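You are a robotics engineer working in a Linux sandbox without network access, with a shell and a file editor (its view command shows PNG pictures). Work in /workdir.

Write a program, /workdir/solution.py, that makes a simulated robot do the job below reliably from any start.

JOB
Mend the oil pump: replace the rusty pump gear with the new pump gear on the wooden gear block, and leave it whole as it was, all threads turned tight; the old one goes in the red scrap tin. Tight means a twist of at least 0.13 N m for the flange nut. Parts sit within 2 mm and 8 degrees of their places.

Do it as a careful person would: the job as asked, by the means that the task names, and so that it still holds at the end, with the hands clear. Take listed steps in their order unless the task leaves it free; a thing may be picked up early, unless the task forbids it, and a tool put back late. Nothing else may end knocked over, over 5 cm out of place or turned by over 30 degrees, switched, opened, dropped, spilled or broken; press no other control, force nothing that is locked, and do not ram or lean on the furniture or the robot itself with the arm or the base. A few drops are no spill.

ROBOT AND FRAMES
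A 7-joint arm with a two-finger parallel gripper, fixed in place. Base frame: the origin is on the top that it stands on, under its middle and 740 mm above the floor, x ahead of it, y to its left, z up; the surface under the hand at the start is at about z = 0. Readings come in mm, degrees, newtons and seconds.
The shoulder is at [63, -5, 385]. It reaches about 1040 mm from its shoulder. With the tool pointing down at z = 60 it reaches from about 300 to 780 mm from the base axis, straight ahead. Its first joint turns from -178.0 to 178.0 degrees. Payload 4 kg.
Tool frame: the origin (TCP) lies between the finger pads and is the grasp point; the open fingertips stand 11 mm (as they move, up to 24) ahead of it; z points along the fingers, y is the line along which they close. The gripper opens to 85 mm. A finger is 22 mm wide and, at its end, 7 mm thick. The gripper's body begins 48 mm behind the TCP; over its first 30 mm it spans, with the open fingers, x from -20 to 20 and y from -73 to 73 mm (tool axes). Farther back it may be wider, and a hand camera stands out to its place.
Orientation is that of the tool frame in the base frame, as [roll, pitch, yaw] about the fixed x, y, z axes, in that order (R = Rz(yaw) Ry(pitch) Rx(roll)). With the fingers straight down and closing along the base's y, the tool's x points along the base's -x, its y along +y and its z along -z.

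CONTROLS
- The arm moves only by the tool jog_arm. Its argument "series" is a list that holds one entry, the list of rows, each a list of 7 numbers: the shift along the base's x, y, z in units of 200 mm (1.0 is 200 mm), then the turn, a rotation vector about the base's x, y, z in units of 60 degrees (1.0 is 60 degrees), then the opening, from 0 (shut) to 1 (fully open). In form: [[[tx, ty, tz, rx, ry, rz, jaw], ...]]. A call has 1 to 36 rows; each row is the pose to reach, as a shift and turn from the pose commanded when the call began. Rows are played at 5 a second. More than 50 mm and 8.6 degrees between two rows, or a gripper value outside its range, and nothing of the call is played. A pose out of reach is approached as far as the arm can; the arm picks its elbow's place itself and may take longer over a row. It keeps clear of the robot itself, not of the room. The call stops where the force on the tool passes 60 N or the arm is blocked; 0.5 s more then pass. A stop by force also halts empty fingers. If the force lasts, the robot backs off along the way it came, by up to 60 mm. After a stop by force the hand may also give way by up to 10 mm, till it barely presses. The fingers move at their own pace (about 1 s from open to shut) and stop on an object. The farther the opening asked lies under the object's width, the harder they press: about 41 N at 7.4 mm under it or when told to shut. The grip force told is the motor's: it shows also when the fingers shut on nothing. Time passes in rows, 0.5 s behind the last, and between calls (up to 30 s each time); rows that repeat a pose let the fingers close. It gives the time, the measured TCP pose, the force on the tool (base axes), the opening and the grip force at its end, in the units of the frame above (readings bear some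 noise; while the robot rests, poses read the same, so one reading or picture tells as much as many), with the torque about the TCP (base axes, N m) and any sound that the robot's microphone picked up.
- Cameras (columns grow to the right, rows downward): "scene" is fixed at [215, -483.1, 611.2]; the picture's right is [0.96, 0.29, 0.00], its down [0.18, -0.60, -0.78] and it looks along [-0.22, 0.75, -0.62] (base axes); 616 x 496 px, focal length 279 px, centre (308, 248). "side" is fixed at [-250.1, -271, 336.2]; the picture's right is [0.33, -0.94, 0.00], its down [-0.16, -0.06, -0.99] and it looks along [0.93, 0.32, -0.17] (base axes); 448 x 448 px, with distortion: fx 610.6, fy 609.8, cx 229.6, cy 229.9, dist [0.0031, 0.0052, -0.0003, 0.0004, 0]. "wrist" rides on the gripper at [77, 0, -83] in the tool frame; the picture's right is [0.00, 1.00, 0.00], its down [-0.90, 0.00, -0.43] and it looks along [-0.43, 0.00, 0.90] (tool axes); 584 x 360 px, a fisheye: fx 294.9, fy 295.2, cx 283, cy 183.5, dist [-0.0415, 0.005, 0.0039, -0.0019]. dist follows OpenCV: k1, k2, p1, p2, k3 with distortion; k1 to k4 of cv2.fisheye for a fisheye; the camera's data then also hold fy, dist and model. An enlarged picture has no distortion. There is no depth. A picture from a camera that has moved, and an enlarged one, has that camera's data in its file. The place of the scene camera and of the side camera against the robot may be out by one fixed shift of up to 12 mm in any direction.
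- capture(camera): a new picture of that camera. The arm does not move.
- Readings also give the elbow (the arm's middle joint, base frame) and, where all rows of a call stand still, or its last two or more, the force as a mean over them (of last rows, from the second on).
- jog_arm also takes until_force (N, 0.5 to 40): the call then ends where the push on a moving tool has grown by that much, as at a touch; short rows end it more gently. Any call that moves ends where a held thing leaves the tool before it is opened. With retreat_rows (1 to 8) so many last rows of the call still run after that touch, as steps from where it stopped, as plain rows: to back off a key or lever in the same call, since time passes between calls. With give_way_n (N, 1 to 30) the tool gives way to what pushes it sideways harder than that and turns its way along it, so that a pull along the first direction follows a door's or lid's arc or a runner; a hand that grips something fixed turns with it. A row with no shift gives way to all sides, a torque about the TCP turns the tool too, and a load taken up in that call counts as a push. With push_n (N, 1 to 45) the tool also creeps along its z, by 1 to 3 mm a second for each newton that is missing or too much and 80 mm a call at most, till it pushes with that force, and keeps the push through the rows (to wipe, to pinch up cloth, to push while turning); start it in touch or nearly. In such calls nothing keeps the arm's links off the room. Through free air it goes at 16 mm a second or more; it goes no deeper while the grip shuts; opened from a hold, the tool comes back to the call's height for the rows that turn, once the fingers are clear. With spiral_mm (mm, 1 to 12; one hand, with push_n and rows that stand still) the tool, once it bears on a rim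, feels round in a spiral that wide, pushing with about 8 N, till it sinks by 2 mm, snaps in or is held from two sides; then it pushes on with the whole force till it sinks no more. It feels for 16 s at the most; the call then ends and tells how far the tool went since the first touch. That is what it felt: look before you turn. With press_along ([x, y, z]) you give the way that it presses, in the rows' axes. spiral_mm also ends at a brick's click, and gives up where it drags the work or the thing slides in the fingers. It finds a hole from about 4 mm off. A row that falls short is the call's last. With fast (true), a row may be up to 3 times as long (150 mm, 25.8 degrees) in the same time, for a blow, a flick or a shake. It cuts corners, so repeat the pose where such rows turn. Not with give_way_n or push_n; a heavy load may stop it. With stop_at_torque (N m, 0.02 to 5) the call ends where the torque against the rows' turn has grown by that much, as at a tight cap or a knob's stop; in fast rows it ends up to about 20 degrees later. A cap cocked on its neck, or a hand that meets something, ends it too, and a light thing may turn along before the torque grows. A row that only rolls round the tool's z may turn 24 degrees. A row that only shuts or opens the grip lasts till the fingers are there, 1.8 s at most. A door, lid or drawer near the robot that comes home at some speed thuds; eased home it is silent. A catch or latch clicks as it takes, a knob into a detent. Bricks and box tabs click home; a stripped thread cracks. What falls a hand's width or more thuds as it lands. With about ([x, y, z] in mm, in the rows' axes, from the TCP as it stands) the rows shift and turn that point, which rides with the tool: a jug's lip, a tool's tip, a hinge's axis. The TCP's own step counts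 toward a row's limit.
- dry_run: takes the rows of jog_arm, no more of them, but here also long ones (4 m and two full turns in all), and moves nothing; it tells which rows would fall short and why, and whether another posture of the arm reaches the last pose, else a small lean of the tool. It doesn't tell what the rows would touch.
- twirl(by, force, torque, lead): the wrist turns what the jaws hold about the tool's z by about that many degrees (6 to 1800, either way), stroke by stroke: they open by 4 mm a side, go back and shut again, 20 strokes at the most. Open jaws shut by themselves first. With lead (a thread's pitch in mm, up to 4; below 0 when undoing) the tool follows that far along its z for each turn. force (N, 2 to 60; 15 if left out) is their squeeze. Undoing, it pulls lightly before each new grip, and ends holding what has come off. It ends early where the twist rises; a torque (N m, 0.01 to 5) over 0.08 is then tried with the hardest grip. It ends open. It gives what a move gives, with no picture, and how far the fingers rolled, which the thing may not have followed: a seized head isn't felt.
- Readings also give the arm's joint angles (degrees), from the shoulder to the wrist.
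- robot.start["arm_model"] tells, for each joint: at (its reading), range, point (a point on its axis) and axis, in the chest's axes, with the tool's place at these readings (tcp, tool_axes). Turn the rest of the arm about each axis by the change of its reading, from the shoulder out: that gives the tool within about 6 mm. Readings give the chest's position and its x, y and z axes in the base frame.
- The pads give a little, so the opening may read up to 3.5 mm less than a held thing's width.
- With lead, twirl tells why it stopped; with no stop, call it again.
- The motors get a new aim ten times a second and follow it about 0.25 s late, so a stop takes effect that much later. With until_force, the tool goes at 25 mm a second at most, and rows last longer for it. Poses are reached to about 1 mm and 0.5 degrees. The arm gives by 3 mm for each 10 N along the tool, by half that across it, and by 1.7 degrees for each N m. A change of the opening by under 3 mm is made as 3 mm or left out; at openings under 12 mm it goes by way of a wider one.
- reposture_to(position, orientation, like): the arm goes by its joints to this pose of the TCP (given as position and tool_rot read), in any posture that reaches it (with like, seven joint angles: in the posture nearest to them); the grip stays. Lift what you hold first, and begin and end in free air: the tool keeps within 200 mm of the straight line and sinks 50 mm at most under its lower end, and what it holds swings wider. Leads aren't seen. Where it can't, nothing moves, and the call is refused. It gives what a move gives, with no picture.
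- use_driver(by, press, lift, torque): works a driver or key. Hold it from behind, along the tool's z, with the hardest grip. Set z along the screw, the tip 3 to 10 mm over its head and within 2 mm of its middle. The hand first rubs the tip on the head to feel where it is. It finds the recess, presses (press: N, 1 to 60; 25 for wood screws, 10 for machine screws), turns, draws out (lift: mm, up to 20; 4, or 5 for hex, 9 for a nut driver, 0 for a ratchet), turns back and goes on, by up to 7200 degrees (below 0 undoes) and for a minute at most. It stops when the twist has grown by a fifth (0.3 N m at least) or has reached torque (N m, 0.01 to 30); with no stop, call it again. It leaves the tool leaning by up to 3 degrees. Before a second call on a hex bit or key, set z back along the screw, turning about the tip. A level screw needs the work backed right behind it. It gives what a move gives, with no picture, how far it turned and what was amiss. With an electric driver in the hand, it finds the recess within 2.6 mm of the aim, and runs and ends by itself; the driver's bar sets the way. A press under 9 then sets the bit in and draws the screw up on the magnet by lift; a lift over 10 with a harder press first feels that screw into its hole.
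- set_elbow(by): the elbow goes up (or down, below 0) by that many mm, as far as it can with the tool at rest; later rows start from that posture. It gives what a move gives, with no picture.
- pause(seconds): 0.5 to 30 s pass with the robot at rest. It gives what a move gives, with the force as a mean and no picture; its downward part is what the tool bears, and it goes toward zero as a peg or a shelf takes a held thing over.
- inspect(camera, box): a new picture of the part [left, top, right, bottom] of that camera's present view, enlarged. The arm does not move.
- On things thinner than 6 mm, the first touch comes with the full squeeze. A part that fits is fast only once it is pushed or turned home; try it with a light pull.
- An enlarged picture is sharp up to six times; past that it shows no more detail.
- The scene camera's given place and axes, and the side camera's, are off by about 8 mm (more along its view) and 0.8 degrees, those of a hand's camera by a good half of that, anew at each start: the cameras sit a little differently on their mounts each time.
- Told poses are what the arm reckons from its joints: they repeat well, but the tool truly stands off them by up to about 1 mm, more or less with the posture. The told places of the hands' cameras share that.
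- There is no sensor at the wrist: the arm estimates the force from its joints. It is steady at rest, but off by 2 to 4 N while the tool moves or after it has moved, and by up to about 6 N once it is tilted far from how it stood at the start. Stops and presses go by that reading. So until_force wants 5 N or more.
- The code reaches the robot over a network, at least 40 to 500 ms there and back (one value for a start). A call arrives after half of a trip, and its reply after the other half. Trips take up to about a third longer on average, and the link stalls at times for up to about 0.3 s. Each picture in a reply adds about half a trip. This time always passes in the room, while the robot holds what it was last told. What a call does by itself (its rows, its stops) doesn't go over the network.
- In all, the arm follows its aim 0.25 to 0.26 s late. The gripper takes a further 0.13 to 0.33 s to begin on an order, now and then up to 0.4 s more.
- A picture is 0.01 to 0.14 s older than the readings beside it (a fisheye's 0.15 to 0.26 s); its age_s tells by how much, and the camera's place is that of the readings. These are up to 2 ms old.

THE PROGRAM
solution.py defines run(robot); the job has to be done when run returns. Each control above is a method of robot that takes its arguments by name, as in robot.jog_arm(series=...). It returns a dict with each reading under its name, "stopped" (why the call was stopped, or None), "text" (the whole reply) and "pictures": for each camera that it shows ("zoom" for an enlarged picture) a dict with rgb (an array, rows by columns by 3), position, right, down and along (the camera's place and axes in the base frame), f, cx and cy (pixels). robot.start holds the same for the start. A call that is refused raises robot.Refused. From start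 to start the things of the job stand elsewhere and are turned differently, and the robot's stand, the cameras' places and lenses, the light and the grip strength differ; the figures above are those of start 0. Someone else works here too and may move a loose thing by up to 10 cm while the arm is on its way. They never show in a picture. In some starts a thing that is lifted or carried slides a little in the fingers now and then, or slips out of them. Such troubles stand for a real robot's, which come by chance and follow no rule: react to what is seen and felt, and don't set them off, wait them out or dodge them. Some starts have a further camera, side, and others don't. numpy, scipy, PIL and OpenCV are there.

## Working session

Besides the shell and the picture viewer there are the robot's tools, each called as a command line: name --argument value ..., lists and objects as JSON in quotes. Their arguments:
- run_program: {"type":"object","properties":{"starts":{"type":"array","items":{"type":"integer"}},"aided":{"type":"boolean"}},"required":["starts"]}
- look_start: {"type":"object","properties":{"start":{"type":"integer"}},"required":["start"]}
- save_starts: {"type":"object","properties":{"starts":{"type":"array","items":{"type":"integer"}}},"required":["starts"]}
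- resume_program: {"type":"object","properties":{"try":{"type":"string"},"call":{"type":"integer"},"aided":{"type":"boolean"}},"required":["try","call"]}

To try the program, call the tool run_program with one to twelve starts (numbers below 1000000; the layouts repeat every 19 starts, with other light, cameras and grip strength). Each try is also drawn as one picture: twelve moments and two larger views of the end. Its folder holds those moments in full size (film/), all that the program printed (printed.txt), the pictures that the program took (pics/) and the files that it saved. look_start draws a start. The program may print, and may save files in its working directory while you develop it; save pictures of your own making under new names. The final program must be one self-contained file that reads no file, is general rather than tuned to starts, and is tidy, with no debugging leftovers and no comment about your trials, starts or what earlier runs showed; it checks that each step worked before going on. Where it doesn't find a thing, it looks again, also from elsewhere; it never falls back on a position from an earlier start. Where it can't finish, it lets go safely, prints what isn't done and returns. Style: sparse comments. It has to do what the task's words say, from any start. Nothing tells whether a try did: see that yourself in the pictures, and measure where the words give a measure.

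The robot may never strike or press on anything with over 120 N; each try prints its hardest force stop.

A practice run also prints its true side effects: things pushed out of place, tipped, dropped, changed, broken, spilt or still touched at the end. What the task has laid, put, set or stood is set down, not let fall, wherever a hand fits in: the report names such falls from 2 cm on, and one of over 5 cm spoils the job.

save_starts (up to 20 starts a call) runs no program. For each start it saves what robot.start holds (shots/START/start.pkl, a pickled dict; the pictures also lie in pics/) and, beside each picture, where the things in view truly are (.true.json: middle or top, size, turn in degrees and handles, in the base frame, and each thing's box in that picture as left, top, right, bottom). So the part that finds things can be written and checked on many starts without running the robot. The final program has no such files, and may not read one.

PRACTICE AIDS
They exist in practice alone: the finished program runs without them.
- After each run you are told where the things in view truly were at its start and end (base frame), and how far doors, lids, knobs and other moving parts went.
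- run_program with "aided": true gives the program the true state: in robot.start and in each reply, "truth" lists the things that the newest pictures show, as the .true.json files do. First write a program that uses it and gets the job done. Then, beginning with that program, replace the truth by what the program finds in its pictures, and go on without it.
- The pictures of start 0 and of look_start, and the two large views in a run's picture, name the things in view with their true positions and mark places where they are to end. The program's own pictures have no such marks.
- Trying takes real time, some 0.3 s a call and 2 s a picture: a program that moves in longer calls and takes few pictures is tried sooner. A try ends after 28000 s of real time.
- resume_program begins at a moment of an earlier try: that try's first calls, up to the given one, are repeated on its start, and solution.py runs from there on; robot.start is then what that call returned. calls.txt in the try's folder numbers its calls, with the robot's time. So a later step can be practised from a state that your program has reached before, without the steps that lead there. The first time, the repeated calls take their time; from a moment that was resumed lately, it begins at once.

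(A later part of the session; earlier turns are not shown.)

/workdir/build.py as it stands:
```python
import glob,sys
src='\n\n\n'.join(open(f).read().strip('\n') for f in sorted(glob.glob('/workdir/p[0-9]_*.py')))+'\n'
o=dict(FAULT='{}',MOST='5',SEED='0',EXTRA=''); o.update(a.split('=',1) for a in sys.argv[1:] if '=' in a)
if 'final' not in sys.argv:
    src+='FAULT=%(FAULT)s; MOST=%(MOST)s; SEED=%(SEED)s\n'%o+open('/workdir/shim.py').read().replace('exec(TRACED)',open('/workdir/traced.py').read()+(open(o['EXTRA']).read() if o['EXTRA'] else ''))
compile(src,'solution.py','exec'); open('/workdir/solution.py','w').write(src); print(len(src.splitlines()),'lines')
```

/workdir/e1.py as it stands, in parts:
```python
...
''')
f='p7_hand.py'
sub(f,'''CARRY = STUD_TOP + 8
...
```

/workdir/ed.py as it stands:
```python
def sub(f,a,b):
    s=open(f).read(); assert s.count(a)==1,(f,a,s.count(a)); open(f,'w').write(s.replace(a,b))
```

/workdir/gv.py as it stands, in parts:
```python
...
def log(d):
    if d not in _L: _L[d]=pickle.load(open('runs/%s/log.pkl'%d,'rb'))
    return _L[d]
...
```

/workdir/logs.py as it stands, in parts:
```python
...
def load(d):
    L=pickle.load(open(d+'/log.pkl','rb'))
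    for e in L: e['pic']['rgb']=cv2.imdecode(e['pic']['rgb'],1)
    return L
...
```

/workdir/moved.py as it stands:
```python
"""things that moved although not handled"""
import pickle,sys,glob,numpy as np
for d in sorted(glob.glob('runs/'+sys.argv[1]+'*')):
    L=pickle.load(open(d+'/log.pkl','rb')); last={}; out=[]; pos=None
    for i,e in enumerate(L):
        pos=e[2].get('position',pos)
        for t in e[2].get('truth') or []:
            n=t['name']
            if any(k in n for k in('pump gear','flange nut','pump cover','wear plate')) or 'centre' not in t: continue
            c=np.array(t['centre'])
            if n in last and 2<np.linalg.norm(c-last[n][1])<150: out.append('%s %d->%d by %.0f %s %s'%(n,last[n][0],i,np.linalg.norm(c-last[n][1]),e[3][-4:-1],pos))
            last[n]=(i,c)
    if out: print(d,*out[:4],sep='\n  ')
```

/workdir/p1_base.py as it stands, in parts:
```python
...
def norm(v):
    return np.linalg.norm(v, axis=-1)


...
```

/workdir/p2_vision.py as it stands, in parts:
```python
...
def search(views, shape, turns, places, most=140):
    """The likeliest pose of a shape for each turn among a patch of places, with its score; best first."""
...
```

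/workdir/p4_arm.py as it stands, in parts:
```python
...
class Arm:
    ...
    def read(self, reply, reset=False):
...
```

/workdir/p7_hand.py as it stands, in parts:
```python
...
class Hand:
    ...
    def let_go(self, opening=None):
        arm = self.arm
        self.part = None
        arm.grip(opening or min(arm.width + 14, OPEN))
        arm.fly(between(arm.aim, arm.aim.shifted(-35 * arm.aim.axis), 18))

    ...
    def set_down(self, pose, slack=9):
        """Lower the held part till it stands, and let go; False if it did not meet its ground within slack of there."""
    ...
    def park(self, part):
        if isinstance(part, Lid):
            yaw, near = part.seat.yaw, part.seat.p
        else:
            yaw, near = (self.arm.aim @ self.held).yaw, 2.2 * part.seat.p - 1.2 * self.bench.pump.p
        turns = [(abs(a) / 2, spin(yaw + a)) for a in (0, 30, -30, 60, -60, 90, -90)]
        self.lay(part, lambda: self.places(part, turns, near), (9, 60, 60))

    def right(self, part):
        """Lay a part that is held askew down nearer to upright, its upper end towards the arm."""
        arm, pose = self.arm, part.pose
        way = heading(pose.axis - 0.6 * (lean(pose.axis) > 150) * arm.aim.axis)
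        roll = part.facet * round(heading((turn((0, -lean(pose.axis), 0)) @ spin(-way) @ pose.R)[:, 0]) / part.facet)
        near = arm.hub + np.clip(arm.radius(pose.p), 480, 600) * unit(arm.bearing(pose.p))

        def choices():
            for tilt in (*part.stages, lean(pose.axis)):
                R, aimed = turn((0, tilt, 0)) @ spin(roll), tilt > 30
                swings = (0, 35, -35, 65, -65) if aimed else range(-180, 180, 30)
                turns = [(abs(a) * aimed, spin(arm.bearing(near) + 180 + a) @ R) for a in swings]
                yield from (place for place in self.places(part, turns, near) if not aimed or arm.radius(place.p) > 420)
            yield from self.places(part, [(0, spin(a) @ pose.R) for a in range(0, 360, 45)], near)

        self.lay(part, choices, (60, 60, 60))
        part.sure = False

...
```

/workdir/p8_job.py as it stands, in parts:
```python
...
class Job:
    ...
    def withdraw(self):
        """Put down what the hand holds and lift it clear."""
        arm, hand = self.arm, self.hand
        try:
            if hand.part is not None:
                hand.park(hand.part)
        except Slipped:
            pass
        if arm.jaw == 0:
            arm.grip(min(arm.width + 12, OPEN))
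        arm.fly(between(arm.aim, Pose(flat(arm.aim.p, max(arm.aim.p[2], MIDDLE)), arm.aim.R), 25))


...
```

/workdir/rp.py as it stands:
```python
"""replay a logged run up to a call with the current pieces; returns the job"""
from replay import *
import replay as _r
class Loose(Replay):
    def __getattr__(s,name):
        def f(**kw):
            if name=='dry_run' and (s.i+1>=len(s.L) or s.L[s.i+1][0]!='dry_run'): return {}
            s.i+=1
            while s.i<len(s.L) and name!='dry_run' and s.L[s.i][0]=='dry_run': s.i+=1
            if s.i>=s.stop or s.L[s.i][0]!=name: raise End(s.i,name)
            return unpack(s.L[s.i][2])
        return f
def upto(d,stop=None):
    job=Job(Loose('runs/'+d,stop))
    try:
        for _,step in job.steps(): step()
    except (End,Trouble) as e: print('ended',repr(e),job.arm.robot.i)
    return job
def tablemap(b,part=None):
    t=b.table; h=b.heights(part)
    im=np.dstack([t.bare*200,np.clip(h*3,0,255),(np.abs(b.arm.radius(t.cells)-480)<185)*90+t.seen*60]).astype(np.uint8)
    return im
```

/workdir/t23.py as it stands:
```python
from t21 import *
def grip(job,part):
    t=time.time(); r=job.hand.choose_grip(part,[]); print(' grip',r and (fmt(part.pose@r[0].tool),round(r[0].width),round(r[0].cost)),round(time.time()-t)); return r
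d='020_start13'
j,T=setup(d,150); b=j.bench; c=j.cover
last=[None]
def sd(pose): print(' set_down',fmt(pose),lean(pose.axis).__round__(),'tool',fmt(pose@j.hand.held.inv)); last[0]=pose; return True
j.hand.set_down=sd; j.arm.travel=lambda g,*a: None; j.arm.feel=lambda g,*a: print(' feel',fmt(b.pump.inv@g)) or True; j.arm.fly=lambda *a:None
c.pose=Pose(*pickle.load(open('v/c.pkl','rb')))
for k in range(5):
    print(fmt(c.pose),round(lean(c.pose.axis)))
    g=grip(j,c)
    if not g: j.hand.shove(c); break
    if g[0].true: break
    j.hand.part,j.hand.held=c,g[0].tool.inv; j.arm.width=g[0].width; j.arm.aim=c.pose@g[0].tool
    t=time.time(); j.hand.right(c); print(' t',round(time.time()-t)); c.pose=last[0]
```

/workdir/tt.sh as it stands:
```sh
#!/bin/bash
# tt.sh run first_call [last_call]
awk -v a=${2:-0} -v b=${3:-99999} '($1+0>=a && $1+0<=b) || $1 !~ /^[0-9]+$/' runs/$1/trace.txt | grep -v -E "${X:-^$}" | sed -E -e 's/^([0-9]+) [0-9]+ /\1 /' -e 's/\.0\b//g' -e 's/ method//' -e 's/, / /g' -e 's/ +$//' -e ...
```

```bash
cd /workdir && cat t21.py gv.py; python - <<'E'
import pickle,glob,collections,re
c=collections.Counter()
for d in sorted(glob.glob('runs/02[23]*/log.pkl')):
    L=pickle.load(open(d,'rb'))
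    for i,e in enumerate(L):
        r=e[2]
        if not isinstance(r,dict): continue
        t=r.get('text','')
        if 'reach' in t or 'short' in t:
            for l in t.split('\n'):
                if 'reach' in l or 'short' in l: c[(e[0],re.sub(r'[-\d.]+','#',l)[:220])]+=1
for k,v in c.most_common(): print(v,k)
E
```

```text
from gv import *
import time,sys
def setup(d,at):
    """job with parts at their true poses at a call"""
    job=bench_of(d); b=job.bench; L=log(d)
    job.good=Gear('sound gear',job.new.shape,None,None); job.rusty=Gear('rusty gear',job.new.shape,None,None,grey=False); b.parts+=[job.good,job.rusty]
    T={}
    for e in L[:at+1]:
        tr=e[2].get('truth') or []
        for t in tr:
            if 'centre' in t:
                same=[x for x in tr if x['name']==t['name']]
                if len(same)>=len(T.get(t['name'],[])): T[t['name']]=same
    ps=lambda t,dz:P_(t['centre'][0],t['centre'][1],t['centre'][2]-dz,t['yaw'])
    for n,t in zip(job.nuts,T['flange nut']): n.pose=ps(t,6)
    job.cover.pose=ps(T['pump cover'][0],11.5); job.plate.pose=ps(T['brass wear plate'][0],0)
    if 'rusty pump gear' in T:
        job.rusty.pose=ps(T['rusty pump gear'][0],0)
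        g=sorted(T['pump gear'],key=lambda t:abs(t['centre'][2]-42)); job.good.pose=job.good.seat=ps(g[0],0)
        job.rusty.seat=job.new.seat=Pose(2*b.pump.p+84*UP-job.good.pose.p,b.pump.R)
    return job,T
def exam(job,d,calls,part,guess):
    b=job.bench; V=iter(views(d,*calls)); b.hover=lambda *a:None; b.eye.look=lambda *a:next(V)
    best=[0]; rate=b.rate
    def r2(*a): r=rate(*a); best.append(r[0]); return r
    b.rate=r2; t=time.process_time(); ok=b.examine(part,guess); b.rate=rate
    print(d,calls,ok,fmt(part.pose),'%.2f'%max(best),'%.0fs'%(time.process_time()-t))
if __name__=='__main__':
    job,T=setup('018_start8',274); exam(job,'018_start8',(272,274),job.rusty,P_(338.1,239.8,73,18))
    job,T=setup('018_start10',301); exam(job,'018_start10',(299,301),job.rusty,Pose(np.array([59.9,511.4,29]),spin(27)@turn((0,90,0))))
    exam(job,'018_start10',(258,260),job.rusty,P_(104.6,374.5,73,27))
from rp import *
import re
def mount_of(d):
    import os
    f='v/mount_%s.pkl'%d
    if not os.path.exists(f):
        b=Bench(Loose('runs/'+d))
        b.map_table=lambda looks:None
        b.take_bearings(); pickle.dump((tuple(b.eye.mount),tuple(b.pump)),open(f,'wb'))
    return [Pose(*x) for x in pickle.load(open(f,'rb'))]
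_L={}
def log(d):
    if d not in _L: _L[d]=pickle.load(open('runs/%s/log.pkl'%d,'rb'))
    return _L[d]
def views(d,*ii): return [logview(log(d),i,mount_of(d)[0]) for i in ii]
def dirs(step,most):
    return [turn(t*unit(a)) for t in np.arange(0,most+1,step) for a in np.linspace(0,360,max(1,round(360*np.sin(np.radians(t))/step)),endpoint=False)]
def bench_of(d):
    """a job whose bench is mapped from a logged run (tin from truth)"""
    job=Job(Loose('runs/'+d)); b=job.bench; L=b.arm.robot.L
    t=[x for e in L[:40] for x in e[2].get('truth') or [] if x['name']=='scrap'][0]
    if not TIN_LOGGED(d): b.find_tin=lambda *a: setattr(b,'tin',Thing(b.tin.shape,Pose(flat(t['top']),spin(t['yaw']))))
    job.look_round(); b.arm.reaches=lambda *p:True
    return job
def TIN_LOGGED(d): return int(d[:3])>16
def P_(x,y,z,yaw=0,tilt=0,way=0): return Pose(np.array([x,y,z],float),turn(tilt*unit(way))@spin(yaw))
def fmt(p): return '(%.1f %.1f %.1f y%.0f l%.0f)'%(*p.p,p.yaw,lean(p.axis) if p.axis[2]>-.3 else lean(-p.axis))
253 ('dry_run', 'every row is in reach')
11 ('jog_arm', 'out of reach, approached as far as the arm can: row # (row #: joint # at its end (# is at the shoulder); short by # mm and # degrees)')
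7 ('dry_run', 'would fall short: row #, # (row #: joint # at its end (# is at the shoulder); short by # mm and # degrees; no clear posture reaches the last pose from here; it does with the tool turned by [#, #, #] degrees about the bas')
5 ('dry_run', 'would fall short: row # (row #: joint # at its end (# is at the shoulder); short by # mm and # degrees; another posture of the arm reaches the last pose)')
2 ('dry_run', 'would fall short: row # (row #: joint # at its end (# is at the shoulder); short by # mm and # degrees; no clear posture reaches the last pose from here; it does with the tool turned by [#, #, #] degrees about the base a')
2 ('jog_arm', 'out of reach, approached as far as the arm can: row # (row #: joint #, # at its end (# is at the shoulder); short by # mm and # degrees)')
1 ('dry_run', 'would fall short: row #, # (row #: joint # at its end (# is at the shoulder); short by # mm and # degrees; another posture of the arm reaches the last pose)')
```

```bash
cd /workdir && python - <<'E'
from ed import sub
sub('p8_job.py','''        try:
            if hand.part is not None:
                hand.park(hand.part)
        except Slipped:
            pass
''','''        try:
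            if hand.part is not None:
                hand.give_up()
        except Slipped:
            pass
''')
sub('p7_hand.py','''    def right(self, part):''','''    def give_up(self):
        """Put the held part on bare table, or else back where it was taken from."""
        try:
            self.park(self.part)
        except Trouble:
            if not self.set_down(self.part.pose, 60):
                self.let_go()

    def right(self, part):''')
E
cat rp.py | head -60; python build.py; (timeout 500 python t23.py > v/t23.txt 2>&1 &) ; timeout 500 python t24.py; cat v/t23.txt
```

```text
"""replay a logged run up to a call with the current pieces; returns the job"""
from replay import *
import replay as _r
class Loose(Replay):
    def __getattr__(s,name):
        def f(**kw):
            if name=='dry_run' and (s.i+1>=len(s.L) or s.L[s.i+1][0]!='dry_run'): return {}
            s.i+=1
            while s.i<len(s.L) and name!='dry_run' and s.L[s.i][0]=='dry_run': s.i+=1
            if s.i>=s.stop or s.L[s.i][0]!=name: raise End(s.i,name)
            return unpack(s.L[s.i][2])
        return f
def upto(d,stop=None):
    job=Job(Loose('runs/'+d,stop))
    try:
        for _,step in job.steps(): step()
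    except (End,Trouble) as e: print('ended',repr(e),job.arm.robot.i)
    return job
def tablemap(b,part=None):
    t=b.table; h=b.heights(part)
    im=np.dstack([t.bare*200,np.clip(h*3,0,255),(np.abs(b.arm.radius(t.cells)-480)<185)*90+t.seen*60]).astype(np.uint8)
    return im
1826 lines
new gear (430.0 330.0 19.9 y120 l90) 90
   grip ('(424.5 321.1 30.8 y60 l45)', 41, 111, False) 3Traceback (most recent call last):
  File "/workdir/t24.py", line 20, in <module>
    j.hand.part,j.hand.held=part,g[0].tool.inv; j.arm.width=g[0].width; j.arm.aim=part.pose@g[0].tool; j.hand.right(part)
                                                                                                       ~~~~~~~~~~~~^^^^^^
  File "/workdir/p7_hand.py", line 249, in right
    self.lay(part, choices, (60, 60, 60))
    ~~~~~~~~^^^^^^^^^^^^^^^^^^^^^^^^^^^^^
  File "/workdir/p7_hand.py", line 213, in lay
    if self.set_down(pose, slack):
       ~~~~~~~~~~~~~^^^^^^^^^^^^^
TypeError: sd() takes 1 positional argument but 2 were given
```

```bash
cd /workdir && sed -i 's/def sd(pose):/def sd(pose,slack=9):/' t23.py t24.py; sleep 20; cat v/t23.txt; (timeout 500 python t23.py > v/t23.txt 2>&1 &) ; timeout 500 python t24.py; sleep 5; cat v/t23.txt
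```

```text
(144.3 628.8 22.5 y-79 l1) 179
 grip ('(137.6 638.7 29.4 y109 l47)', 57, 329) 5
Traceback (most recent call last):
  File "/workdir/t23.py", line 16, in <module>
    t=time.time(); j.hand.right(c); print(' t',round(time.time()-t)); c.pose=last[0]
                   ~~~~~~~~~~~~^^^
  File "/workdir/p7_hand.py", line 249, in right
    self.lay(part, choices, (60, 60, 60))
    ~~~~~~~~^^^^^^^^^^^^^^^^^^^^^^^^^^^^^
  File "/workdir/p7_hand.py", line 213, in lay
    if self.set_down(pose, slack):
       ~~~~~~~~~~~~~^^^^^^^^^^^^^
TypeError: sd() takes 1 positional argument but 2 were given
new gear (430.0 330.0 19.9 y120 l90) 90
   grip ('(424.5 321.1 30.8 y60 l45)', 41, 111, False) 3 -> set_down (465.1 385.7 22.0 y-167 l53) 53 tool (467.5 381.2 36.5 y63 l21)
   grip ('(442.1 365.5 48.1 y42 l45)', 11, 8, False) 3 -> set_down (465.1 385.7 28.0 y86 l0) 0 tool (465.8 383.4 68.1 y-76 l8)
   grip ('(465.1 385.7 65.3 y50 l0)', 13, 0, True) 0
new gear (430.0 330.0 19.9 y170 l90) 90
   grip ('(423.6 294.4 33.6 y80 l45)', 11, 86, False) 3 -> set_down (465.1 385.7 28.0 y84 l0) 0 tool (468.0 372.4 64.6 y-78 l45)
   grip ('(465.1 385.7 65.3 y48 l0)', 13, 0, True) 0
new gear (430.0 330.0 19.9 y-140 l90) 90
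   grip ('(428.0 337.4 33.2 y100 l30)', 41, 135, False) 3 -> set_down (465.1 385.7 22.0 y-145 l53) 53 tool (467.1 389.2 36.9 y161 l18)
   grip ('(434.8 374.5 50.9 y37 l45)', 14, 49, False) 2 -> set_down (465.1 385.7 28.0 y122 l0) 0 tool (458.7 379.8 70.4 y-56 l24)
   grip ('(465.1 385.7 65.3 y50 l0)', 13, 0, True) 0
flange nut (430.0 390.0 12.0 y-128 l0) 180
   grip ('(423.6 381.4 25.2 y52 l45)', 19, 280, False) 1 -> set_down (435.1 385.7 12.4 y-98 l101) 101 tool (436.9 396.5 25.5 y82 l34)
   grip ('(433.3 372.0 26.7 y82 l45)', 19, 108, False) 0 -> set_down (435.1 385.7 7.1 y-74 l30) 30 tool (437.4 376.7 25.8 y-74 l23)
   grip ('(435.1 385.7 28.2 y16 l0)', 17, 0, True) 0
flange nut (430.0 390.0 11.1 y20 l98) 98
   grip ('(419.7 381.6 26.7 y50 l45)', 20, 121, False) 0 -> set_down (435.1 385.7 11.7 y47 l101) 101 tool (429.1 373.0 26.5 y78 l48)
   grip ('(425.4 375.8 26.7 y47 l45)', 19, 108, False) 0 -> set_down (435.1 385.7 7.1 y106 l30) 30 tool (437.8 376.9 25.8 y-74 l23)
   grip ('(435.1 385.7 28.2 y16 l0)', 17, 0, True) 0
flange nut (430.0 390.0 11.1 y-150 l98) 98
   grip ('(438.2 394.5 28.2 y30 l30)', 19, 138, False) 0 -> set_down (435.1 385.7 10.1 y47 l30) 30 tool (426.8 376.6 25.1 y47 l38)
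   grip ('(435.1 385.7 28.2 y17 l0)', 17, 0, True) 0
flange nut (430.0 390.0 10.6 y-126 l98) 98
   grip ('(424.9 404.0 26.3 y100 l30)', 21, 144, False) 0 -> set_down (505.1 355.7 11.1 y-60 l101) 101 tool (489.5 357.8 26.1 y161 l33)
   grip ('(491.5 352.9 26.1 y12 l45)', 19, 108, False) 0 -> set_down (505.1 355.7 7.1 y132 l30) 30 tool (506.4 346.6 25.7 y-81 l23)
   grip ('(505.1 355.7 28.2 y39 l0)', 17, 0, True) 0
flange nut (430.0 390.0 10.6 y44 l98) 98
   grip ('(437.0 378.1 26.1 y120 l45)', 19, 108, False) 0 -> set_down (435.1 385.7 7.1 y140 l30) 30 tool (437.6 376.8 25.7 y-73 l23)
   grip ('(435.1 385.7 28.2 y47 l0)', 17, 0, True) 0
(144.3 628.8 22.5 y-79 l1) 179
 grip ('(137.6 638.7 29.4 y109 l47)', 57, 329) 6
 set_down (29.3 539.7 70.0 y-12 l90) 90 tool (34.5 546.1 58.9 y25 l46)
 t 1
(29.3 539.7 70.0 y-12 l90) 90
 grip ('(16.5 536.0 128.9 y17 l15)', 54, 207) 3
 set_down (29.3 539.7 58.7 y93 l57) 57 tool (27.8 560.6 115.3 y93 l18)
 t 1
(29.3 539.7 58.7 y93 l57) 57
 grip ('(29.6 529.4 66.0 y93 l45)', 54, 15) 4
 set_down (29.3 539.7 18.1 y63 l15) 15 tool (27.8 537.3 30.4 y63 l3)
 t 0
(29.3 539.7 18.1 y63 l15) 15
 grip ('(26.5 534.2 41.2 y63 l15)', 56, 0) 0
```

```bash
cd /workdir && mkdir -p bak/06 && cp p[0-9]_*.py bak/06/ && python build.py 'FAULT={"Nut":0.2,"Lid":0.25,"Gear":0.2}' MOST=2 SEED=0
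```

```text
1826 lines
```

run_program --starts '[56,43,41,53,49,46,50,55]' --aided true

```text
start 56: the program ran to its end; ended at 946 s after 398 calls; force stops 0; side effects: none; picture: runs/025_start56/film.png
truly, at the start (base frame, mm): pump gear middle [297.0, 55.0, 28.0], turned 136.0 degrees; brass wear plate middle [270.0, 190.0, 55.0], turned 0.0 degrees; pump cover middle [270.0, 190.0, 69.0], turned 0.0 degrees; flange nut middle [214.0, 190.0, 82.0], turned 0.0 degrees; flange nut middle [326.0, 190.0, 82.0], turned 0.0 degrees; scrap top [435.0, 290.0, 4.0], turned 0.0 degrees; oil pump leaflet middle [238.0, 458.0, 133.0], turned 1.0 degrees; ribbed wooden rest middle [60.0, 225.0, 8.0], turned 0.0 degrees; red scrap tin middle [435.0, 290.0, 18.0], turned 0.0 degrees
truly, at the end (base frame, mm): pump gear middle [288.0, 190.0, 42.0], turned 127.0 degrees; brass wear plate middle [271.0, 190.0, 55.0], turned 0.0 degrees; pump cover middle [271.0, 190.0, 69.0], turned 0.0 degrees; flange nut middle [214.0, 190.0, 82.0], turned 147.0 degrees; flange nut middle [326.0, 190.0, 82.0], turned 155.0 degrees; rusty pump gear middle [438.0, 292.0, 32.0], turned -137.0 degrees; scrap top [440.0, 294.0, 4.0], turned 3.0 degrees; oil pump leaflet middle [238.0, 459.0, 133.0], turned 1.0 degrees; ribbed wooden rest middle [60.0, 225.0, 8.0], turned 0.0 degrees; wooden gear block middle [440.0, 160.0, 13.0], turned 0.0 degrees; red scrap tin middle [440.0, 294.0, 18.0], turned 3.0 degrees; black lock washer middle [560.0, 225.0, 19.0], turned 143.0 degrees; distance sleeve middle [560.0, 140.0, 15.0], turned 110.0 degrees
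The pump is mended.

start 43: the program ran to its end; ended at 828 s after 382 calls; force stops 0; side effects: none; picture: runs/025_start43/film.png
truly, at the start (base frame, mm): pump gear middle [509.0, 281.0, 28.0], turned -51.0 degrees; brass wear plate middle [545.0, 205.0, 55.0], turned -135.0 degrees; pump cover middle [545.0, 205.0, 69.0], turned -135.0 degrees; flange nut middle [584.0, 245.0, 82.0], turned -135.0 degrees; flange nut middle [505.0, 165.0, 82.0], turned -135.0 degrees; scrap top [484.0, 23.0, 4.0], turned -136.0 degrees; red scrap tin middle [484.0, 23.0, 18.0], turned -136.0 degrees; wooden gear block middle [403.0, 106.0, 13.0], turned -135.0 degrees; black lock washer middle [364.0, -25.0, 19.0], turned 8.0 degrees; oil pump leaflet middle [826.0, 61.0, 133.0], turned -138.0 degrees; distance sleeve middle [304.0, 35.0, 15.0], turned -25.0 degrees; red-ringed gear middle [364.0, -145.0, 22.0], turned -113.0 degrees; needle bearing middle [304.0, -85.0, 22.0], turned -124.0 degrees; left gear board middle [304.0, -85.0, 9.0], turned -135.0 degrees; yellow-ringed gear middle [244.0, -25.0, 18.0], turned -36.0 degrees
truly, at the end (base frame, mm): pump gear middle [532.0, 192.0, 42.0], turned -45.0 degrees; brass wear plate middle [545.0, 205.0, 55.0], turned -135.0 degrees; pump cover middle [545.0, 205.0, 69.0], turned -135.0 degrees; flange nut middle [584.0, 245.0, 82.0], turned 16.0 degrees; flange nut middle [505.0, 165.0, 82.0], turned -13.0 degrees; rusty pump gear middle [483.0, 24.0, 32.0], turned -136.0 degrees; scrap top [484.0, 23.0, 4.0], turned -136.0 degrees; wooden gear block middle [403.0, 106.0, 13.0], turned -135.0 degrees; red scrap tin middle [484.0, 23.0, 18.0], turned -136.0 degrees; black lock washer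 middle [364.0, -25.0, 19.0], turned 8.0 degrees; distance sleeve middle [304.0, 35.0, 15.0], turned -25.0 degrees; ribbed wooden rest middle [718.0, 329.0, 8.0], turned -135.0 degrees; oil pump leaflet middle [826.0, 61.0, 133.0], turned -138.0 degrees; needle bearing middle [304.0, -85.0, 22.0], turned -124.0 degrees; yellow-ringed gear middle [244.0, -25.0, 18.0], turned -36.0 degrees; left gear board middle [304.0, -85.0, 9.0], turned -135.0 degrees
The pump is mended.

start 41: the program ran to its end; ended at 901 s after 429 calls; force stops 0; side effects: none; picture: runs/025_start41/film.png
truly, at the start (base frame, mm): pump gear middle [224.0, 397.0, 20.0], turned -38.0 degrees; brass wear plate middle [92.0, 361.0, 55.0], turned 45.0 degrees; pump cover middle [92.0, 361.0, 69.0], turned 45.0 degrees; flange nut middle [52.0, 321.0, 82.0], turned 45.0 degrees; flange nut middle [131.0, 400.0, 82.0], turned 45.0 degrees; scrap top [158.0, 538.0, 4.0], turned 46.0 degrees; wooden gear block middle [285.0, 449.0, 13.0], turned 39.0 degrees; distance sleeve middle [332.0, 530.0, 15.0], turned 155.0 degrees; black lock washer middle [272.0, 590.0, 19.0], turned -172.0 degrees; red scrap tin middle [158.0, 538.0, 18.0], turned 46.0 degrees; yellow-ringed gear middle [392.0, 591.0, 18.0], turned 144.0 degrees; needle bearing middle [332.0, 651.0, 22.0], turned 56.0 degrees
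truly, at the end (base frame, mm): pump gear middle [104.0, 373.0, 42.0], turned -116.0 degrees; brass wear plate middle [92.0, 360.0, 55.0], turned 45.0 degrees; pump cover middle [92.0, 360.0, 69.0], turned 45.0 degrees; flange nut middle [52.0, 321.0, 82.0], turned -164.0 degrees; flange nut middle [131.0, 400.0, 82.0], turned -178.0 degrees; rusty pump gear middle [158.0, 538.0, 32.0], turned 59.0 degrees; scrap top [158.0, 538.0, 4.0], turned 46.0 degrees; ribbed wooden rest middle [-81.0, 237.0, 8.0], turned 45.0 degrees; red scrap tin middle [158.0, 538.0, 18.0], turned 46.0 degrees; oil pump leaflet middle [-83.0, 598.0, 133.0], turned 49.0 degrees; wooden gear block middle [285.0, 449.0, 13.0], turned 39.0 degrees; black lock washer middle [272.0, 590.0, 19.0], turned -172.0 degrees; distance sleeve middle [332.0, 530.0, 15.0], turned 155.0 degrees
The pump is mended.

start 53: the program ran to its end; ended at 994 s after 491 calls; force stops 0; side effects: none; picture: runs/025_start53/film.png
truly, at the start (base frame, mm): pump gear middle [122.0, 363.0, 22.0], turned -128.0 degrees; brass wear plate middle [240.0, 530.0, 55.0], turned -90.0 degrees; pump cover middle [240.0, 530.0, 69.0], turned -90.0 degrees; flange nut middle [240.0, 586.0, 82.0], turned -90.0 degrees; flange nut middle [240.0, 474.0, 82.0], turned -90.0 degrees; scrap top [322.0, 364.0, 4.0], turned -84.0 degrees; red scrap tin middle [322.0, 364.0, 18.0], turned -84.0 degrees; red-ringed gear middle [360.0, 155.0, 22.0], turned -68.0 degrees; black lock washer middle [275.0, 240.0, 19.0], turned 53.0 degrees; needle bearing middle [275.0, 155.0, 22.0], turned -79.0 degrees; left gear board middle [275.0, 155.0, 9.0], turned -90.0 degrees; mainshaft nut middle [360.0, 70.0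, 16.0], turned -90.0 degrees; wooden gear block middle [216.0, 375.0, 13.0], turned -97.0 degrees; oil pump leaflet middle [549.0, 609.0, 133.0], turned -96.0 degrees; distance sleeve middle [190.0, 240.0, 15.0], turned 20.0 degrees; grooved shift sleeve middle [275.0, 70.0, 21.0], turned -35.0 degrees
truly, at the end (base frame, mm): pump gear middle [240.0, 512.0, 42.0], turned 72.0 degrees; brass wear plate middle [240.0, 530.0, 55.0], turned -90.0 degrees; pump cover middle [240.0, 530.0, 69.0], turned -90.0 degrees; flange nut middle [240.0, 586.0, 82.0], turned 172.0 degrees; flange nut middle [240.0, 474.0, 82.0], turned 58.0 degrees; rusty pump gear middle [322.0, 363.0, 32.0], turned -88.0 degrees; scrap top [322.0, 364.0, 4.0], turned -84.0 degrees; wooden gear block middle [216.0, 375.0, 13.0], turned -97.0 degrees; red scrap tin middle [322.0, 364.0, 18.0], turned -84.0 degrees; black lock washer middle [275.0, 240.0, 19.0], turned 53.0 degrees; distance sleeve middle [190.0, 240.0, 15.0], turned 20.0 degrees; ribbed wooden rest middle [275.0, 740.0, 8.0], turned -90.0 degrees; oil pump leaflet middle [549.0, 609.0, 133.0], turned -96.0 degrees; needle bearing middle [275.0, 155.0, 22.0], turned -79.0 degrees; yellow-ringed gear middle [190.0, 155.0, 18.0], turned 9.0 degrees; left gear board middle [275.0, 155.0, 9.0], turned -90.0 degrees
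The pump is mended.

start 49: the program ran to its end; ended at 757 s after 376 calls; force stops 0; side effects: none; picture: runs/025_start49/film.png
truly, at the start (base frame, mm): pump gear middle [407.0, 74.0, 28.0], turned -60.0 degrees; brass wear plate middle [270.0, 190.0, 55.0], turned 0.0 degrees; pump cover middle [270.0, 190.0, 69.0], turned 0.0 degrees; flange nut middle [214.0, 190.0, 82.0], turned 0.0 degrees; flange nut middle [326.0, 190.0, 82.0], turned 0.0 degrees; scrap top [435.0, 290.0, 4.0], turned 0.0 degrees; distance sleeve middle [560.0, 140.0, 15.0], turned 110.0 degrees; wooden gear block middle [440.0, 160.0, 13.0], turned 0.0 degrees; yellow-ringed gear middle [645.0, 140.0, 18.0], turned 99.0 degrees; black lock washer middle [560.0, 225.0, 19.0], turned 143.0 degrees; brass synchro ring middle [730.0, 140.0, 20.0], turned 33.0 degrees; needle bearing middle [645.0, 225.0, 22.0], turned 11.0 degrees; left gear board middle [645.0, 225.0, 9.0], turned 0.0 degrees; red scrap tin middle [435.0, 290.0, 18.0], turned 0.0 degrees; grooved shift sleeve middle [730.0, 225.0, 21.0], turned 55.0 degrees
truly, at the end (base frame, mm): pump gear middle [288.0, 190.0, 42.0], turned -53.0 degrees; brass wear plate middle [270.0, 190.0, 55.0], turned 0.0 degrees; pump cover middle [270.0, 190.0, 69.0], turned 0.0 degrees; flange nut middle [214.0, 190.0, 82.0], turned 144.0 degrees; flange nut middle [326.0, 190.0, 82.0], turned 161.0 degrees; rusty pump gear middle [434.0, 290.0, 32.0], turned 16.0 degrees; scrap top [435.0, 290.0, 4.0], turned 0.0 degrees; ribbed wooden rest middle [60.0, 225.0, 8.0], turned 0.0 degrees; wooden gear block middle [440.0, 160.0, 13.0], turned 0.0 degrees; red scrap tin middle [435.0, 290.0, 18.0], turned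 0.0 degrees; oil pump leaflet middle [371.0, 490.0, 133.0], turned -7.0 degrees; black lock washer middle [560.0, 225.0, 19.0], turned 143.0 degrees; distance sleeve middle [560.0, 140.0, 15.0], turned 110.0 degrees
The pump is mended.

start 46: the program ran to its end; ended at 816 s after 368 calls; force stops 0; side effects: none; picture: runs/025_start46/film.png
truly, at the start (base frame, mm): pump gear middle [333.0, 155.0, 28.0], turned -108.0 degrees; brass wear plate middle [320.0, 240.0, 55.0], turned 0.0 degrees; pump cover middle [320.0, 240.0, 69.0], turned 0.0 degrees; flange nut middle [264.0, 240.0, 82.0], turned 0.0 degrees; flange nut middle [376.0, 240.0, 82.0], turned 0.0 degrees; scrap top [464.0, 357.0, 4.0], turned -8.0 degrees; distance sleeve middle [610.0, 190.0, 15.0], turned 110.0 degrees; wooden gear block middle [490.0, 210.0, 13.0], turned 0.0 degrees; yellow-ringed gear middle [695.0, 190.0, 18.0], turned 99.0 degrees; black lock washer middle [610.0, 275.0, 19.0], turned 143.0 degrees; brass synchro ring middle [780.0, 190.0, 20.0], turned 33.0 degrees; needle bearing middle [695.0, 275.0, 22.0], turned 11.0 degrees; left gear board middle [695.0, 275.0, 9.0], turned 0.0 degrees
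truly, at the end (base frame, mm): pump gear middle [338.0, 240.0, 42.0], turned -125.0 degrees; brass wear plate middle [320.0, 240.0, 55.0], turned -1.0 degrees; pump cover middle [320.0, 240.0, 69.0], turned 0.0 degrees; flange nut middle [264.0, 240.0, 82.0], turned 148.0 degrees; flange nut middle [376.0, 240.0, 82.0], turned 146.0 degrees; rusty pump gear middle [463.0, 359.0, 32.0], turned 19.0 degrees; scrap top [464.0, 357.0, 4.0], turned -8.0 degrees; ribbed wooden rest middle [110.0, 275.0, 8.0], turned 0.0 degrees; wooden gear block middle [490.0, 210.0, 13.0], turned 0.0 degrees; red scrap tin middle [464.0, 357.0, 18.0], turned -8.0 degrees; oil pump leaflet middle [269.0, 535.0, 133.0], turned 2.0 degrees; black lock washer middle [610.0, 275.0, 19.0], turned 143.0 degrees; distance sleeve middle [610.0, 190.0, 15.0], turned 110.0 degrees
The pump is mended.

start 50: the program ran to its end; ended at 815 s after 348 calls; force stops 0; side effects: none; picture: runs/025_start50/film.png
truly, at the start (base frame, mm): pump gear middle [493.0, 116.0, 28.0], turned 111.0 degrees; brass wear plate middle [320.0, 240.0, 55.0], turned 0.0 degrees; pump cover middle [320.0, 240.0, 69.0], turned 0.0 degrees; flange nut middle [264.0, 240.0, 82.0], turned 0.0 degrees; flange nut middle [376.0, 240.0, 82.0], turned 0.0 degrees; scrap top [473.0, 372.0, 4.0], turned -2.0 degrees; oil pump leaflet middle [244.0, 552.0, 133.0], turned 0.0 degrees; red scrap tin middle [473.0, 372.0, 18.0], turned -2.0 degrees; wooden gear block middle [490.0, 210.0, 13.0], turned 0.0 degrees; black lock washer middle [610.0, 275.0, 19.0], turned 143.0 degrees
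truly, at the end (base frame, mm): pump gear middle [338.0, 240.0, 42.0], turned 91.0 degrees; brass wear plate middle [320.0, 240.0, 55.0], turned 0.0 degrees; pump cover middle [320.0, 239.0, 69.0], turned 0.0 degrees; flange nut middle [264.0, 240.0, 82.0], turned -172.0 degrees; flange nut middle [376.0, 240.0, 82.0], turned 149.0 degrees; rusty pump gear middle [472.0, 372.0, 32.0], turned 20.0 degrees; scrap top [473.0, 372.0, 4.0], turned -2.0 degrees; ribbed wooden rest middle [110.0, 275.0, 8.0], turned 0.0 degrees; wooden gear block middle [490.0, 210.0, 13.0], turned 0.0 degrees; red scrap tin middle [473.0, 372.0, 18.0], turned -2.0 degrees; oil pump leaflet middle [244.0, 552.0, 133.0], turned 0.0 degrees; black lock washer middle [610.0, 275.0, 19.0], turned 143.0 degrees; distance sleeve middle [610.0, 190.0, 15.0], turned 110.0 degrees
The pump is mended.

start 55: the program ran to its end; ended at 1256 s after 546 calls; force stops 0; side effects: none; picture: runs/025_start55/film.png
truly, at the start (base frame, mm): pump gear middle [372.0, 85.0, 28.0], turned 130.0 degrees; brass wear plate middle [270.0, 240.0, 55.0], turned 0.0 degrees; pump cover middle [270.0, 240.0, 69.0], turned 0.0 degrees; flange nut middle [214.0, 240.0, 82.0], turned 0.0 degrees; flange nut middle [326.0, 240.0, 82.0], turned 0.0 degrees; scrap top [414.0, 343.0, 4.0], turned -13.0 degrees; oil pump leaflet middle [280.0, 542.0, 133.0], turned -4.0 degrees; red scrap tin middle [414.0, 343.0, 18.0], turned -13.0 degrees; wooden gear block middle [440.0, 210.0, 13.0], turned 0.0 degrees; black lock washer middle [560.0, 275.0, 19.0], turned 143.0 degrees; red-ringed gear middle [645.0, 360.0, 22.0], turned 22.0 degrees; distance sleeve middle [560.0, 190.0, 15.0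], turned 110.0 degrees; ribbed wooden rest middle [60.0, 275.0, 8.0], turned 0.0 degrees; needle bearing middle [645.0, 275.0, 22.0], turned 11.0 degrees; left gear board middle [645.0, 275.0, 9.0], turned 0.0 degrees
truly, at the end (base frame, mm): pump gear middle [288.0, 240.0, 42.0], turned -125.0 degrees; brass wear plate middle [270.0, 240.0, 55.0], turned 0.0 degrees; pump cover middle [270.0, 239.0, 69.0], turned 0.0 degrees; flange nut middle [214.0, 240.0, 82.0], turned 150.0 degrees; flange nut middle [326.0, 240.0, 82.0], turned 173.0 degrees; rusty pump gear middle [412.0, 350.0, 32.0], turned 73.0 degrees; scrap top [412.0, 350.0, 4.0], turned -13.0 degrees; ribbed wooden rest middle [60.0, 275.0, 8.0], turned 0.0 degrees; wooden gear block middle [421.0, 253.0, 13.0], turned 26.0 degrees; red scrap tin middle [412.0, 350.0, 18.0], turned -13.0 degrees; oil pump leaflet middle [280.0, 544.0, 133.0], turned -5.0 degrees; black lock washer middle [560.0, 275.0, 19.0], turned 143.0 degrees; distance sleeve middle [560.0, 190.0, 15.0], turned 110.0 degrees
The pump is mended.
```

```bash
cd /workdir; python moved.py 025; X='check_hold|confirm|touch|read_nut' W=170 bash tt.sh 025_start55 0 | head -120
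```

```text
runs/025_start55
  red scrap tin 191->192 by 7 ['carry', 'travel', 'fly'] [414.1, 344.9, 164.5]
  wooden gear block 313->314 by 46 ['carry', 'travel', 'fly'] [485.1, 94.6, 142.4]
runs/025_start56
  red scrap tin 190->191 by 6 ['carry', 'travel', 'fly'] [435.3, 291.0, 165.5]
3 find_pump  -> P(267.1 236.7 0 y-0.1 l0) cpu5
18 tiles [267.1 236.7 0] 330.00
29 calibrate  -> [P(269.9 241 -0 y-0 l0) P(-3.5 -35.5 -113.8 y0.1 l0)]
44 tiles [350.9 122 0] 330.00
59 tiles [-43.1 406 0] 330.00
61 see_tin True P(413.9 345 0 y168 l0)
61 map_table 9 22637
61 guesses 5 60 0.17 P(281.5 -187.9 96.9 y-54.8 l42) 0.12 P(503.6 195.1 18.2 y5.4 l55) 0.09 P(502.8 276.4 19 y26.2 l55) 0.17
61 undo_nut flange nut
104  transfer flange nut
110  set_down P(329.9 131 0 y-0.9 l0) 9 -> True
110 undo_nut flange nut
153  transfer flange nut
159  set_down P(209.9 351 0 y1.1 l0) 9 -> True
159 transfer pump cover
160  choose_grip T(269.9 241 80.8 y-0 l0) True w56 o71
171  set_down P(359.9 41 0 y-0 l0) 9 -> True
171 transfer wear plate
172  choose_grip T(269.9 241 72.8 y-0 l0) True w56 o71
183  set_down P(259.9 401 2.5 y-30 l0) 9 -> True
185 read_gears P(287.9 241 42 y18 l0) 0.46 0.91 P(251.9 241 42 y0.1 l0) 0.59 0.01 0.46 0.59
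185 transfer rusty gear
186  choose_grip T(287.9 241 79.3 y18 l0) True w13 o28
192  ! None thud [414.1 344.9 164.5] w29.2
192  FAULT row 10 of 14 T(387.9 325.2 165.3 y16 l0)
192  lose rusty gear
194  hunt rusty gear [414 344.6 33]
196  see_tin True P(411.9 351 0 y168 l0)
200  examine P(414 344.6 33 y15.9 l0) False P(414 344.6 33 y15.9 l0) true(437 368 26 y-162 l53) 0.13
215  tiles [414 344.6 33] 220.00
215  guesses 5 60 0.19 P(295.2 361.2 6.2 y-105.4 l68) 0.00 P(225.1 190.2 35.4 y-73.5 l54) 0.00 P(438 177.2 37.7 y-64 l51) 0.19
215  guesses 19 60 0.39 P(436.2 370 26.2 y161.7 l53) 0.22 P(285.7 365.7 2.6 y-61 l70) 0.19 P(439.9 309.3 42.1 y-87.6 l68) 0.39
219  examine P(436.2 370 26.2 y161.7 l53) True P(436.8 370 26.1 y18.1 l53) true(437 368 26 y-162 l53) 0.43
220  choose_grip T(424.5 383.6 59.2 y133 l0) False w12 o27
225  right rusty gear
232  set_down P(549.9 81 28 y-142.5 l0) 60 -> True
232  hunt rusty gear [549.9 81 28]
236  examine P(549.9 81 28 y-142.5 l0) True P(551.9 80.5 29.4 y37.8 l1) true(550 79 28 y38 l0) 0.44
237  choose_grip T(551.3 80.6 66.7 y2 l1) True w13 o28
244  see_tin True P(411.9 353 0 y164 l0)
249  set_down P(411.9 353 32 y73.2 l0) -> True
249 transfer new gear
249  hunt new gear [281.5 -187.9 96.9]
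253  examine P(281.5 -187.9 96.9 y-54.8 l42) False P(281.5 -187.9 96.9 y-54.8 l42) true(383 95 21 y147 l81) 0.18
268  tiles [281.5 -187.9 96.9] 220.00
268  guesses 5 60 0.16 P(282.7 23.9 19.4 y108.6 l94) 0.14 P(287.5 -122.6 4.3 y122.5 l63) 0.13 P(249.3 -157.5 15.8 y129.1 l68) 0.16
268  guesses 13 60 0.23 P(308.3 -245.4 256.6 y-157.1 l62) 0.17 P(265 -101 11.1 y152.1 l81) 0.16 P(102.7 -77.3 6.9 y168.8 l48) 0.23
268  guesses 5 414 0.18 P(309.2 -131.5 77.6 y1.2 l81) 0.18 P(282 37.8 23 y64.6 l78) 0.13 P(266.2 -154.3 8.3 y1.9 l68) 0.18
268  guesses 13 414 0.24 P(307 -257.3 254.1 y-1.5 l62) 0.19 P(186.7 -144.6 19.1 y51.6 l62) 0.18 P(114.7 -102.6 8.2 y6.3 l67) 0.24
286  tiles [269.9 241 -0] 330.00
286  guesses 5 60 0.35 P(382.5 97.6 26.9 y-157.9 l100) 0.22 P(165.5 465.6 36 y136.3 l98) 0.15 P(248.1 -86.5 6.8 y-52.6 l51) 0.35
290  examine P(382.5 97.6 26.9 y-157.9 l100) True P(382.9 96.1 20.7 y-164.7 l81) true(383 95 21 y147 l81) 0.54
291  choose_grip T(382.5 96.7 50.4 y52 l15) False w34 o49
296  right new gear
302  set_down P(479.9 101 22.1 y165.4 l53) 60 -> True
302  hunt new gear [479.9 101 22.1]
306  examine P(479.9 101 22.1 y165.4 l53) True P(480.8 101.2 21.6 y-9.6 l53) true(481 100 22 y44 l53) 0.45
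307  choose_grip T(477.5 99.4 40 y16 l30) False w38 o53
312  right new gear
314  ! None thud [485.1 94.6 142.4] w58.0
314  FAULT row 16 of 25 T(484.5 94.8 142.1 y-24 l13)
314  set_down raised Slipped()
314  right raised Slipped()
314  lose new gear
316  hunt new gear [479.3 102.2 28.7]
320  examine P(479.3 102.2 28.7 y-48 l17) False P(479.3 102.2 28.7 y-48 l17) true(466 217 20 y-9 l90) 0.05
335  tiles [479.3 102.2 28.7] 220.00
335  guesses 5 60 0.32 P(469.5 216 31.9 y159.5 l86) 0.20 P(401.6 269.9 17.7 y132.3 l54) 0.15 P(317 -117.6 24.8 y-152.9 l55) 0.32
339  examine P(469.5 216 31.9 y159.5 l86) True P(466.2 219.3 20 y171.5 l90) true(466 217 20 y-9 l90) 0.53
340  choose_grip T(481 229.7 35.2 y21 l0) False w43 o58
345  right new gear
351  set_down P(469.9 111 20 y118.4 l90) 60 -> True
351  hunt new gear [469.9 111 20]
355  examine P(469.9 111 20 y118.4 l90) True P(470.4 111.5 19.9 y119 l90) true(470 110 20 y-61 l90) 0.52
356  choose_grip T(485.9 119.7 41.3 y29 l30) False w12 o27
361  right new gear
367  set_down P(469.9 111 22 y165.5 l53) 60 -> True
367  hunt new gear [469.9 111 22]
371  examine P(469.9 111 22 y165.5 l53) True P(472.3 111.4 21.5 y-10.6 l53) true(472 110 22 y-75 l53) 0.46
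372  choose_grip T(447.7 116.9 51.4 y-15 l30) False w30 o45
379  hunt new gear [469.9 111 22]
383  examine P(472.4 112.9 21.5 y-11.1 l53) True P(475.2 107.6 21.5 y17.4 l53) true(475 106 22 y-99 l52) 0.43
384  choose_grip T(448.6 111.4 50.4 y-8 l30) False w12 o27
389  right new gear
395  set_down P(479.9 101 28 y-29.3 l0) 60 -> True
395  hunt new gear [479.9 101 28]
399  examine P(479.9 101 28 y-29.3 l0) True P(479.4 101.1 27.5 y7.6 l1) true(479 100 28 y-137 l0) 0.44
400  choose_grip T(479.1 100.8 64.8 y8 l1) True w13 o28
405  insert P(287.9 241 42 y17.8 l0) 44 2
413 read_gears P(287.9 241 42 y19.1 l0) 0.55 0.00 P(251.9 241 42 y0.1 l0) 0.56 0.02 0.55 0.56
413 transfer wear plate
414  choose_grip T(259.9 401 20.8 y-30 l0) True w56 o71
419  insert P(269.9 241 54.5 y-0 l0) 46.00 1.50
429 examine P(269.9 241 54.5 y-0 l0) True P(269.6 241 55.3 y-0.2 l1) true(270 240 55 y0 l0) 0.75
429 transfer pump cover
430  choose_grip T(359.9 41 23.8 y-0 l0) True w56 o71
435  insert P(269.9 241 57 y-0 l0) 41.00 1.50
445 examine P(269.9 241 57 y-0 l0) True P(269.4 240.9 57.3 y-0.1 l1) true(270 239 69 y0 l0) 0.79
445 do_up_nut flange nut
445  transfer flange nut
446  choose_grip T(329.9 131 28.2 y29 l0) True w17 o32
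451  insert P(325.9 240.9 85 y15.3 l0) 12 3
491  ! twirl the twist at the wrist rose to the torque asked for  [325.5 240.8 103.3] w26.0 [('fingers rolled' 370) ('strokes' 5)]
495 do_up_nut flange nut
495  transfer flange nut
496  choose_grip T(209.9 351 28.2 y91 l0) True w17 o32
501  insert P(213.9 241 85 y-9 l0) 12 3
541  ! twirl the twist at the wrist rose to the torque asked for  [213.7 240.5 103.5] w26.0 [('fingers rolled' 360) ('strokes' 5)]
```

```bash
cd /workdir && python - <<'E'
import glob,re,pickle,numpy as np
for d in sorted(glob.glob('runs/0*')):
    try: t=open(d+'/trace.txt').read(); L=pickle.load(open(d+'/log.pkl','rb'))
    except Exception: continue
    m=re.search(r'^(\d+) \d+ +map_table (\d+).*\n\d+ \d+ +guesses (\d+) \d+ ([\d.]+) P\((\S+) (\S+) (\S+) \S+ l(\d+)\)(?: ([\d.]+))?',t,re.M)
    if not m: print(d,'no match'); continue
    k=int(m[1]); g=None
    for e in L[:k]:
        if isinstance(e[2],dict):
            for x in e[2].get('truth') or []:
                if x['name']=='pump gear' and abs(x['centre'][2]-42)>3: g=x
    p=np.array([float(m[i]) for i in (5,6,7)])
    print(d[5:],'looks',m[2],'score',m[4],'second',m[9],'err %.0f'%np.linalg.norm(p-g['centre']) if g else None)
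E
```

```text
runs/016_start0 no match
runs/016_start1 no match
runs/016_start15 no match
runs/016_start2 no match
runs/016_start3 no match
runs/016_start4 no match
017_start0 looks 6 score 0.35 second 0.18 err 2
017_start5 looks 3 score 0.56 second 0.49 err 1
018_start10 looks 6 score 0.39 second 0.18 err 1
018_start11 looks 9 score 0.39 second 0.10 err 1
018_start12 looks 6 score 0.44 second 0.12 err 1
018_start5 looks 6 score 0.45 second 0.13 err 1
018_start6 looks 3 score 0.56 second 0.16 err 1
018_start7 looks 6 score 0.42 second 0.14 err 0
018_start8 looks 6 score 0.37 second 0.11 err 1
018_start9 looks 6 score 0.40 second 0.17 err 1
020_start13 looks 6 score 0.41 second 0.18 err 2
020_start14 looks 6 score 0.32 second 0.19 err 1
020_start15 looks 3 score 0.33 second 0.14 err 4
020_start16 looks 9 score 0.33 second 0.11 err 3
020_start17 looks 6 score 0.53 second 0.17 err 4
020_start18 looks 9 score 0.34 second 0.11 err 1
020_start2 looks 6 score 0.39 second 0.21 err 1
020_start3 looks 9 score 0.43 second 0.08 err 1
021_start41 looks 6 score 0.43 second 0.19 err 2
021_start53 looks 6 score 0.20 second 0.16 err 3
022_start39 looks 6 score 0.43 second 0.17 err 0
022_start40 looks 6 score 0.46 second 0.14 err 1
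022_start47 looks 6 score 0.44 second 0.14 err 1
runs/022_start50 no match
022_start51 looks 6 score 0.39 second 0.17 err 2
022_start52 looks 3 score 0.34 second 0.17 err 1
022_start53 looks 6 score 0.32 second 0.21 err 3
022_start54 looks 9 score 0.45 second 0.14 err 1
023_start42 looks 3 score 0.36 second 0.17 err 2
023_start43 looks 3 score 0.53 second 0.21 err 1
023_start44 looks 6 score 0.46 second 0.18 err 1
023_start46 looks 6 score 0.37 second 0.11 err 1
023_start49 looks 9 score 0.35 second 0.16 err 1
023_start50 looks 6 score 0.40 second 0.14 err 1
023_start55 looks 9 score 0.42 second 0.14 err 2
023_start56 looks 6 score 0.38 second 0.18 err 1
025_start41 looks 6 score 0.42 second 0.09 err 2
025_start43 looks 3 score 0.53 second 0.21 err 1
025_start46 looks 6 score 0.38 second 0.12 err 1
025_start49 looks 9 score 0.36 second 0.13 err 1
025_start50 looks 6 score 0.39 second 0.13 err 1
025_start53 looks 3 score 0.34 second 0.17 err 2
025_start55 looks 9 score 0.17 second 0.12 err 296
025_start56 looks 6 score 0.39 second 0.19 err 0
```

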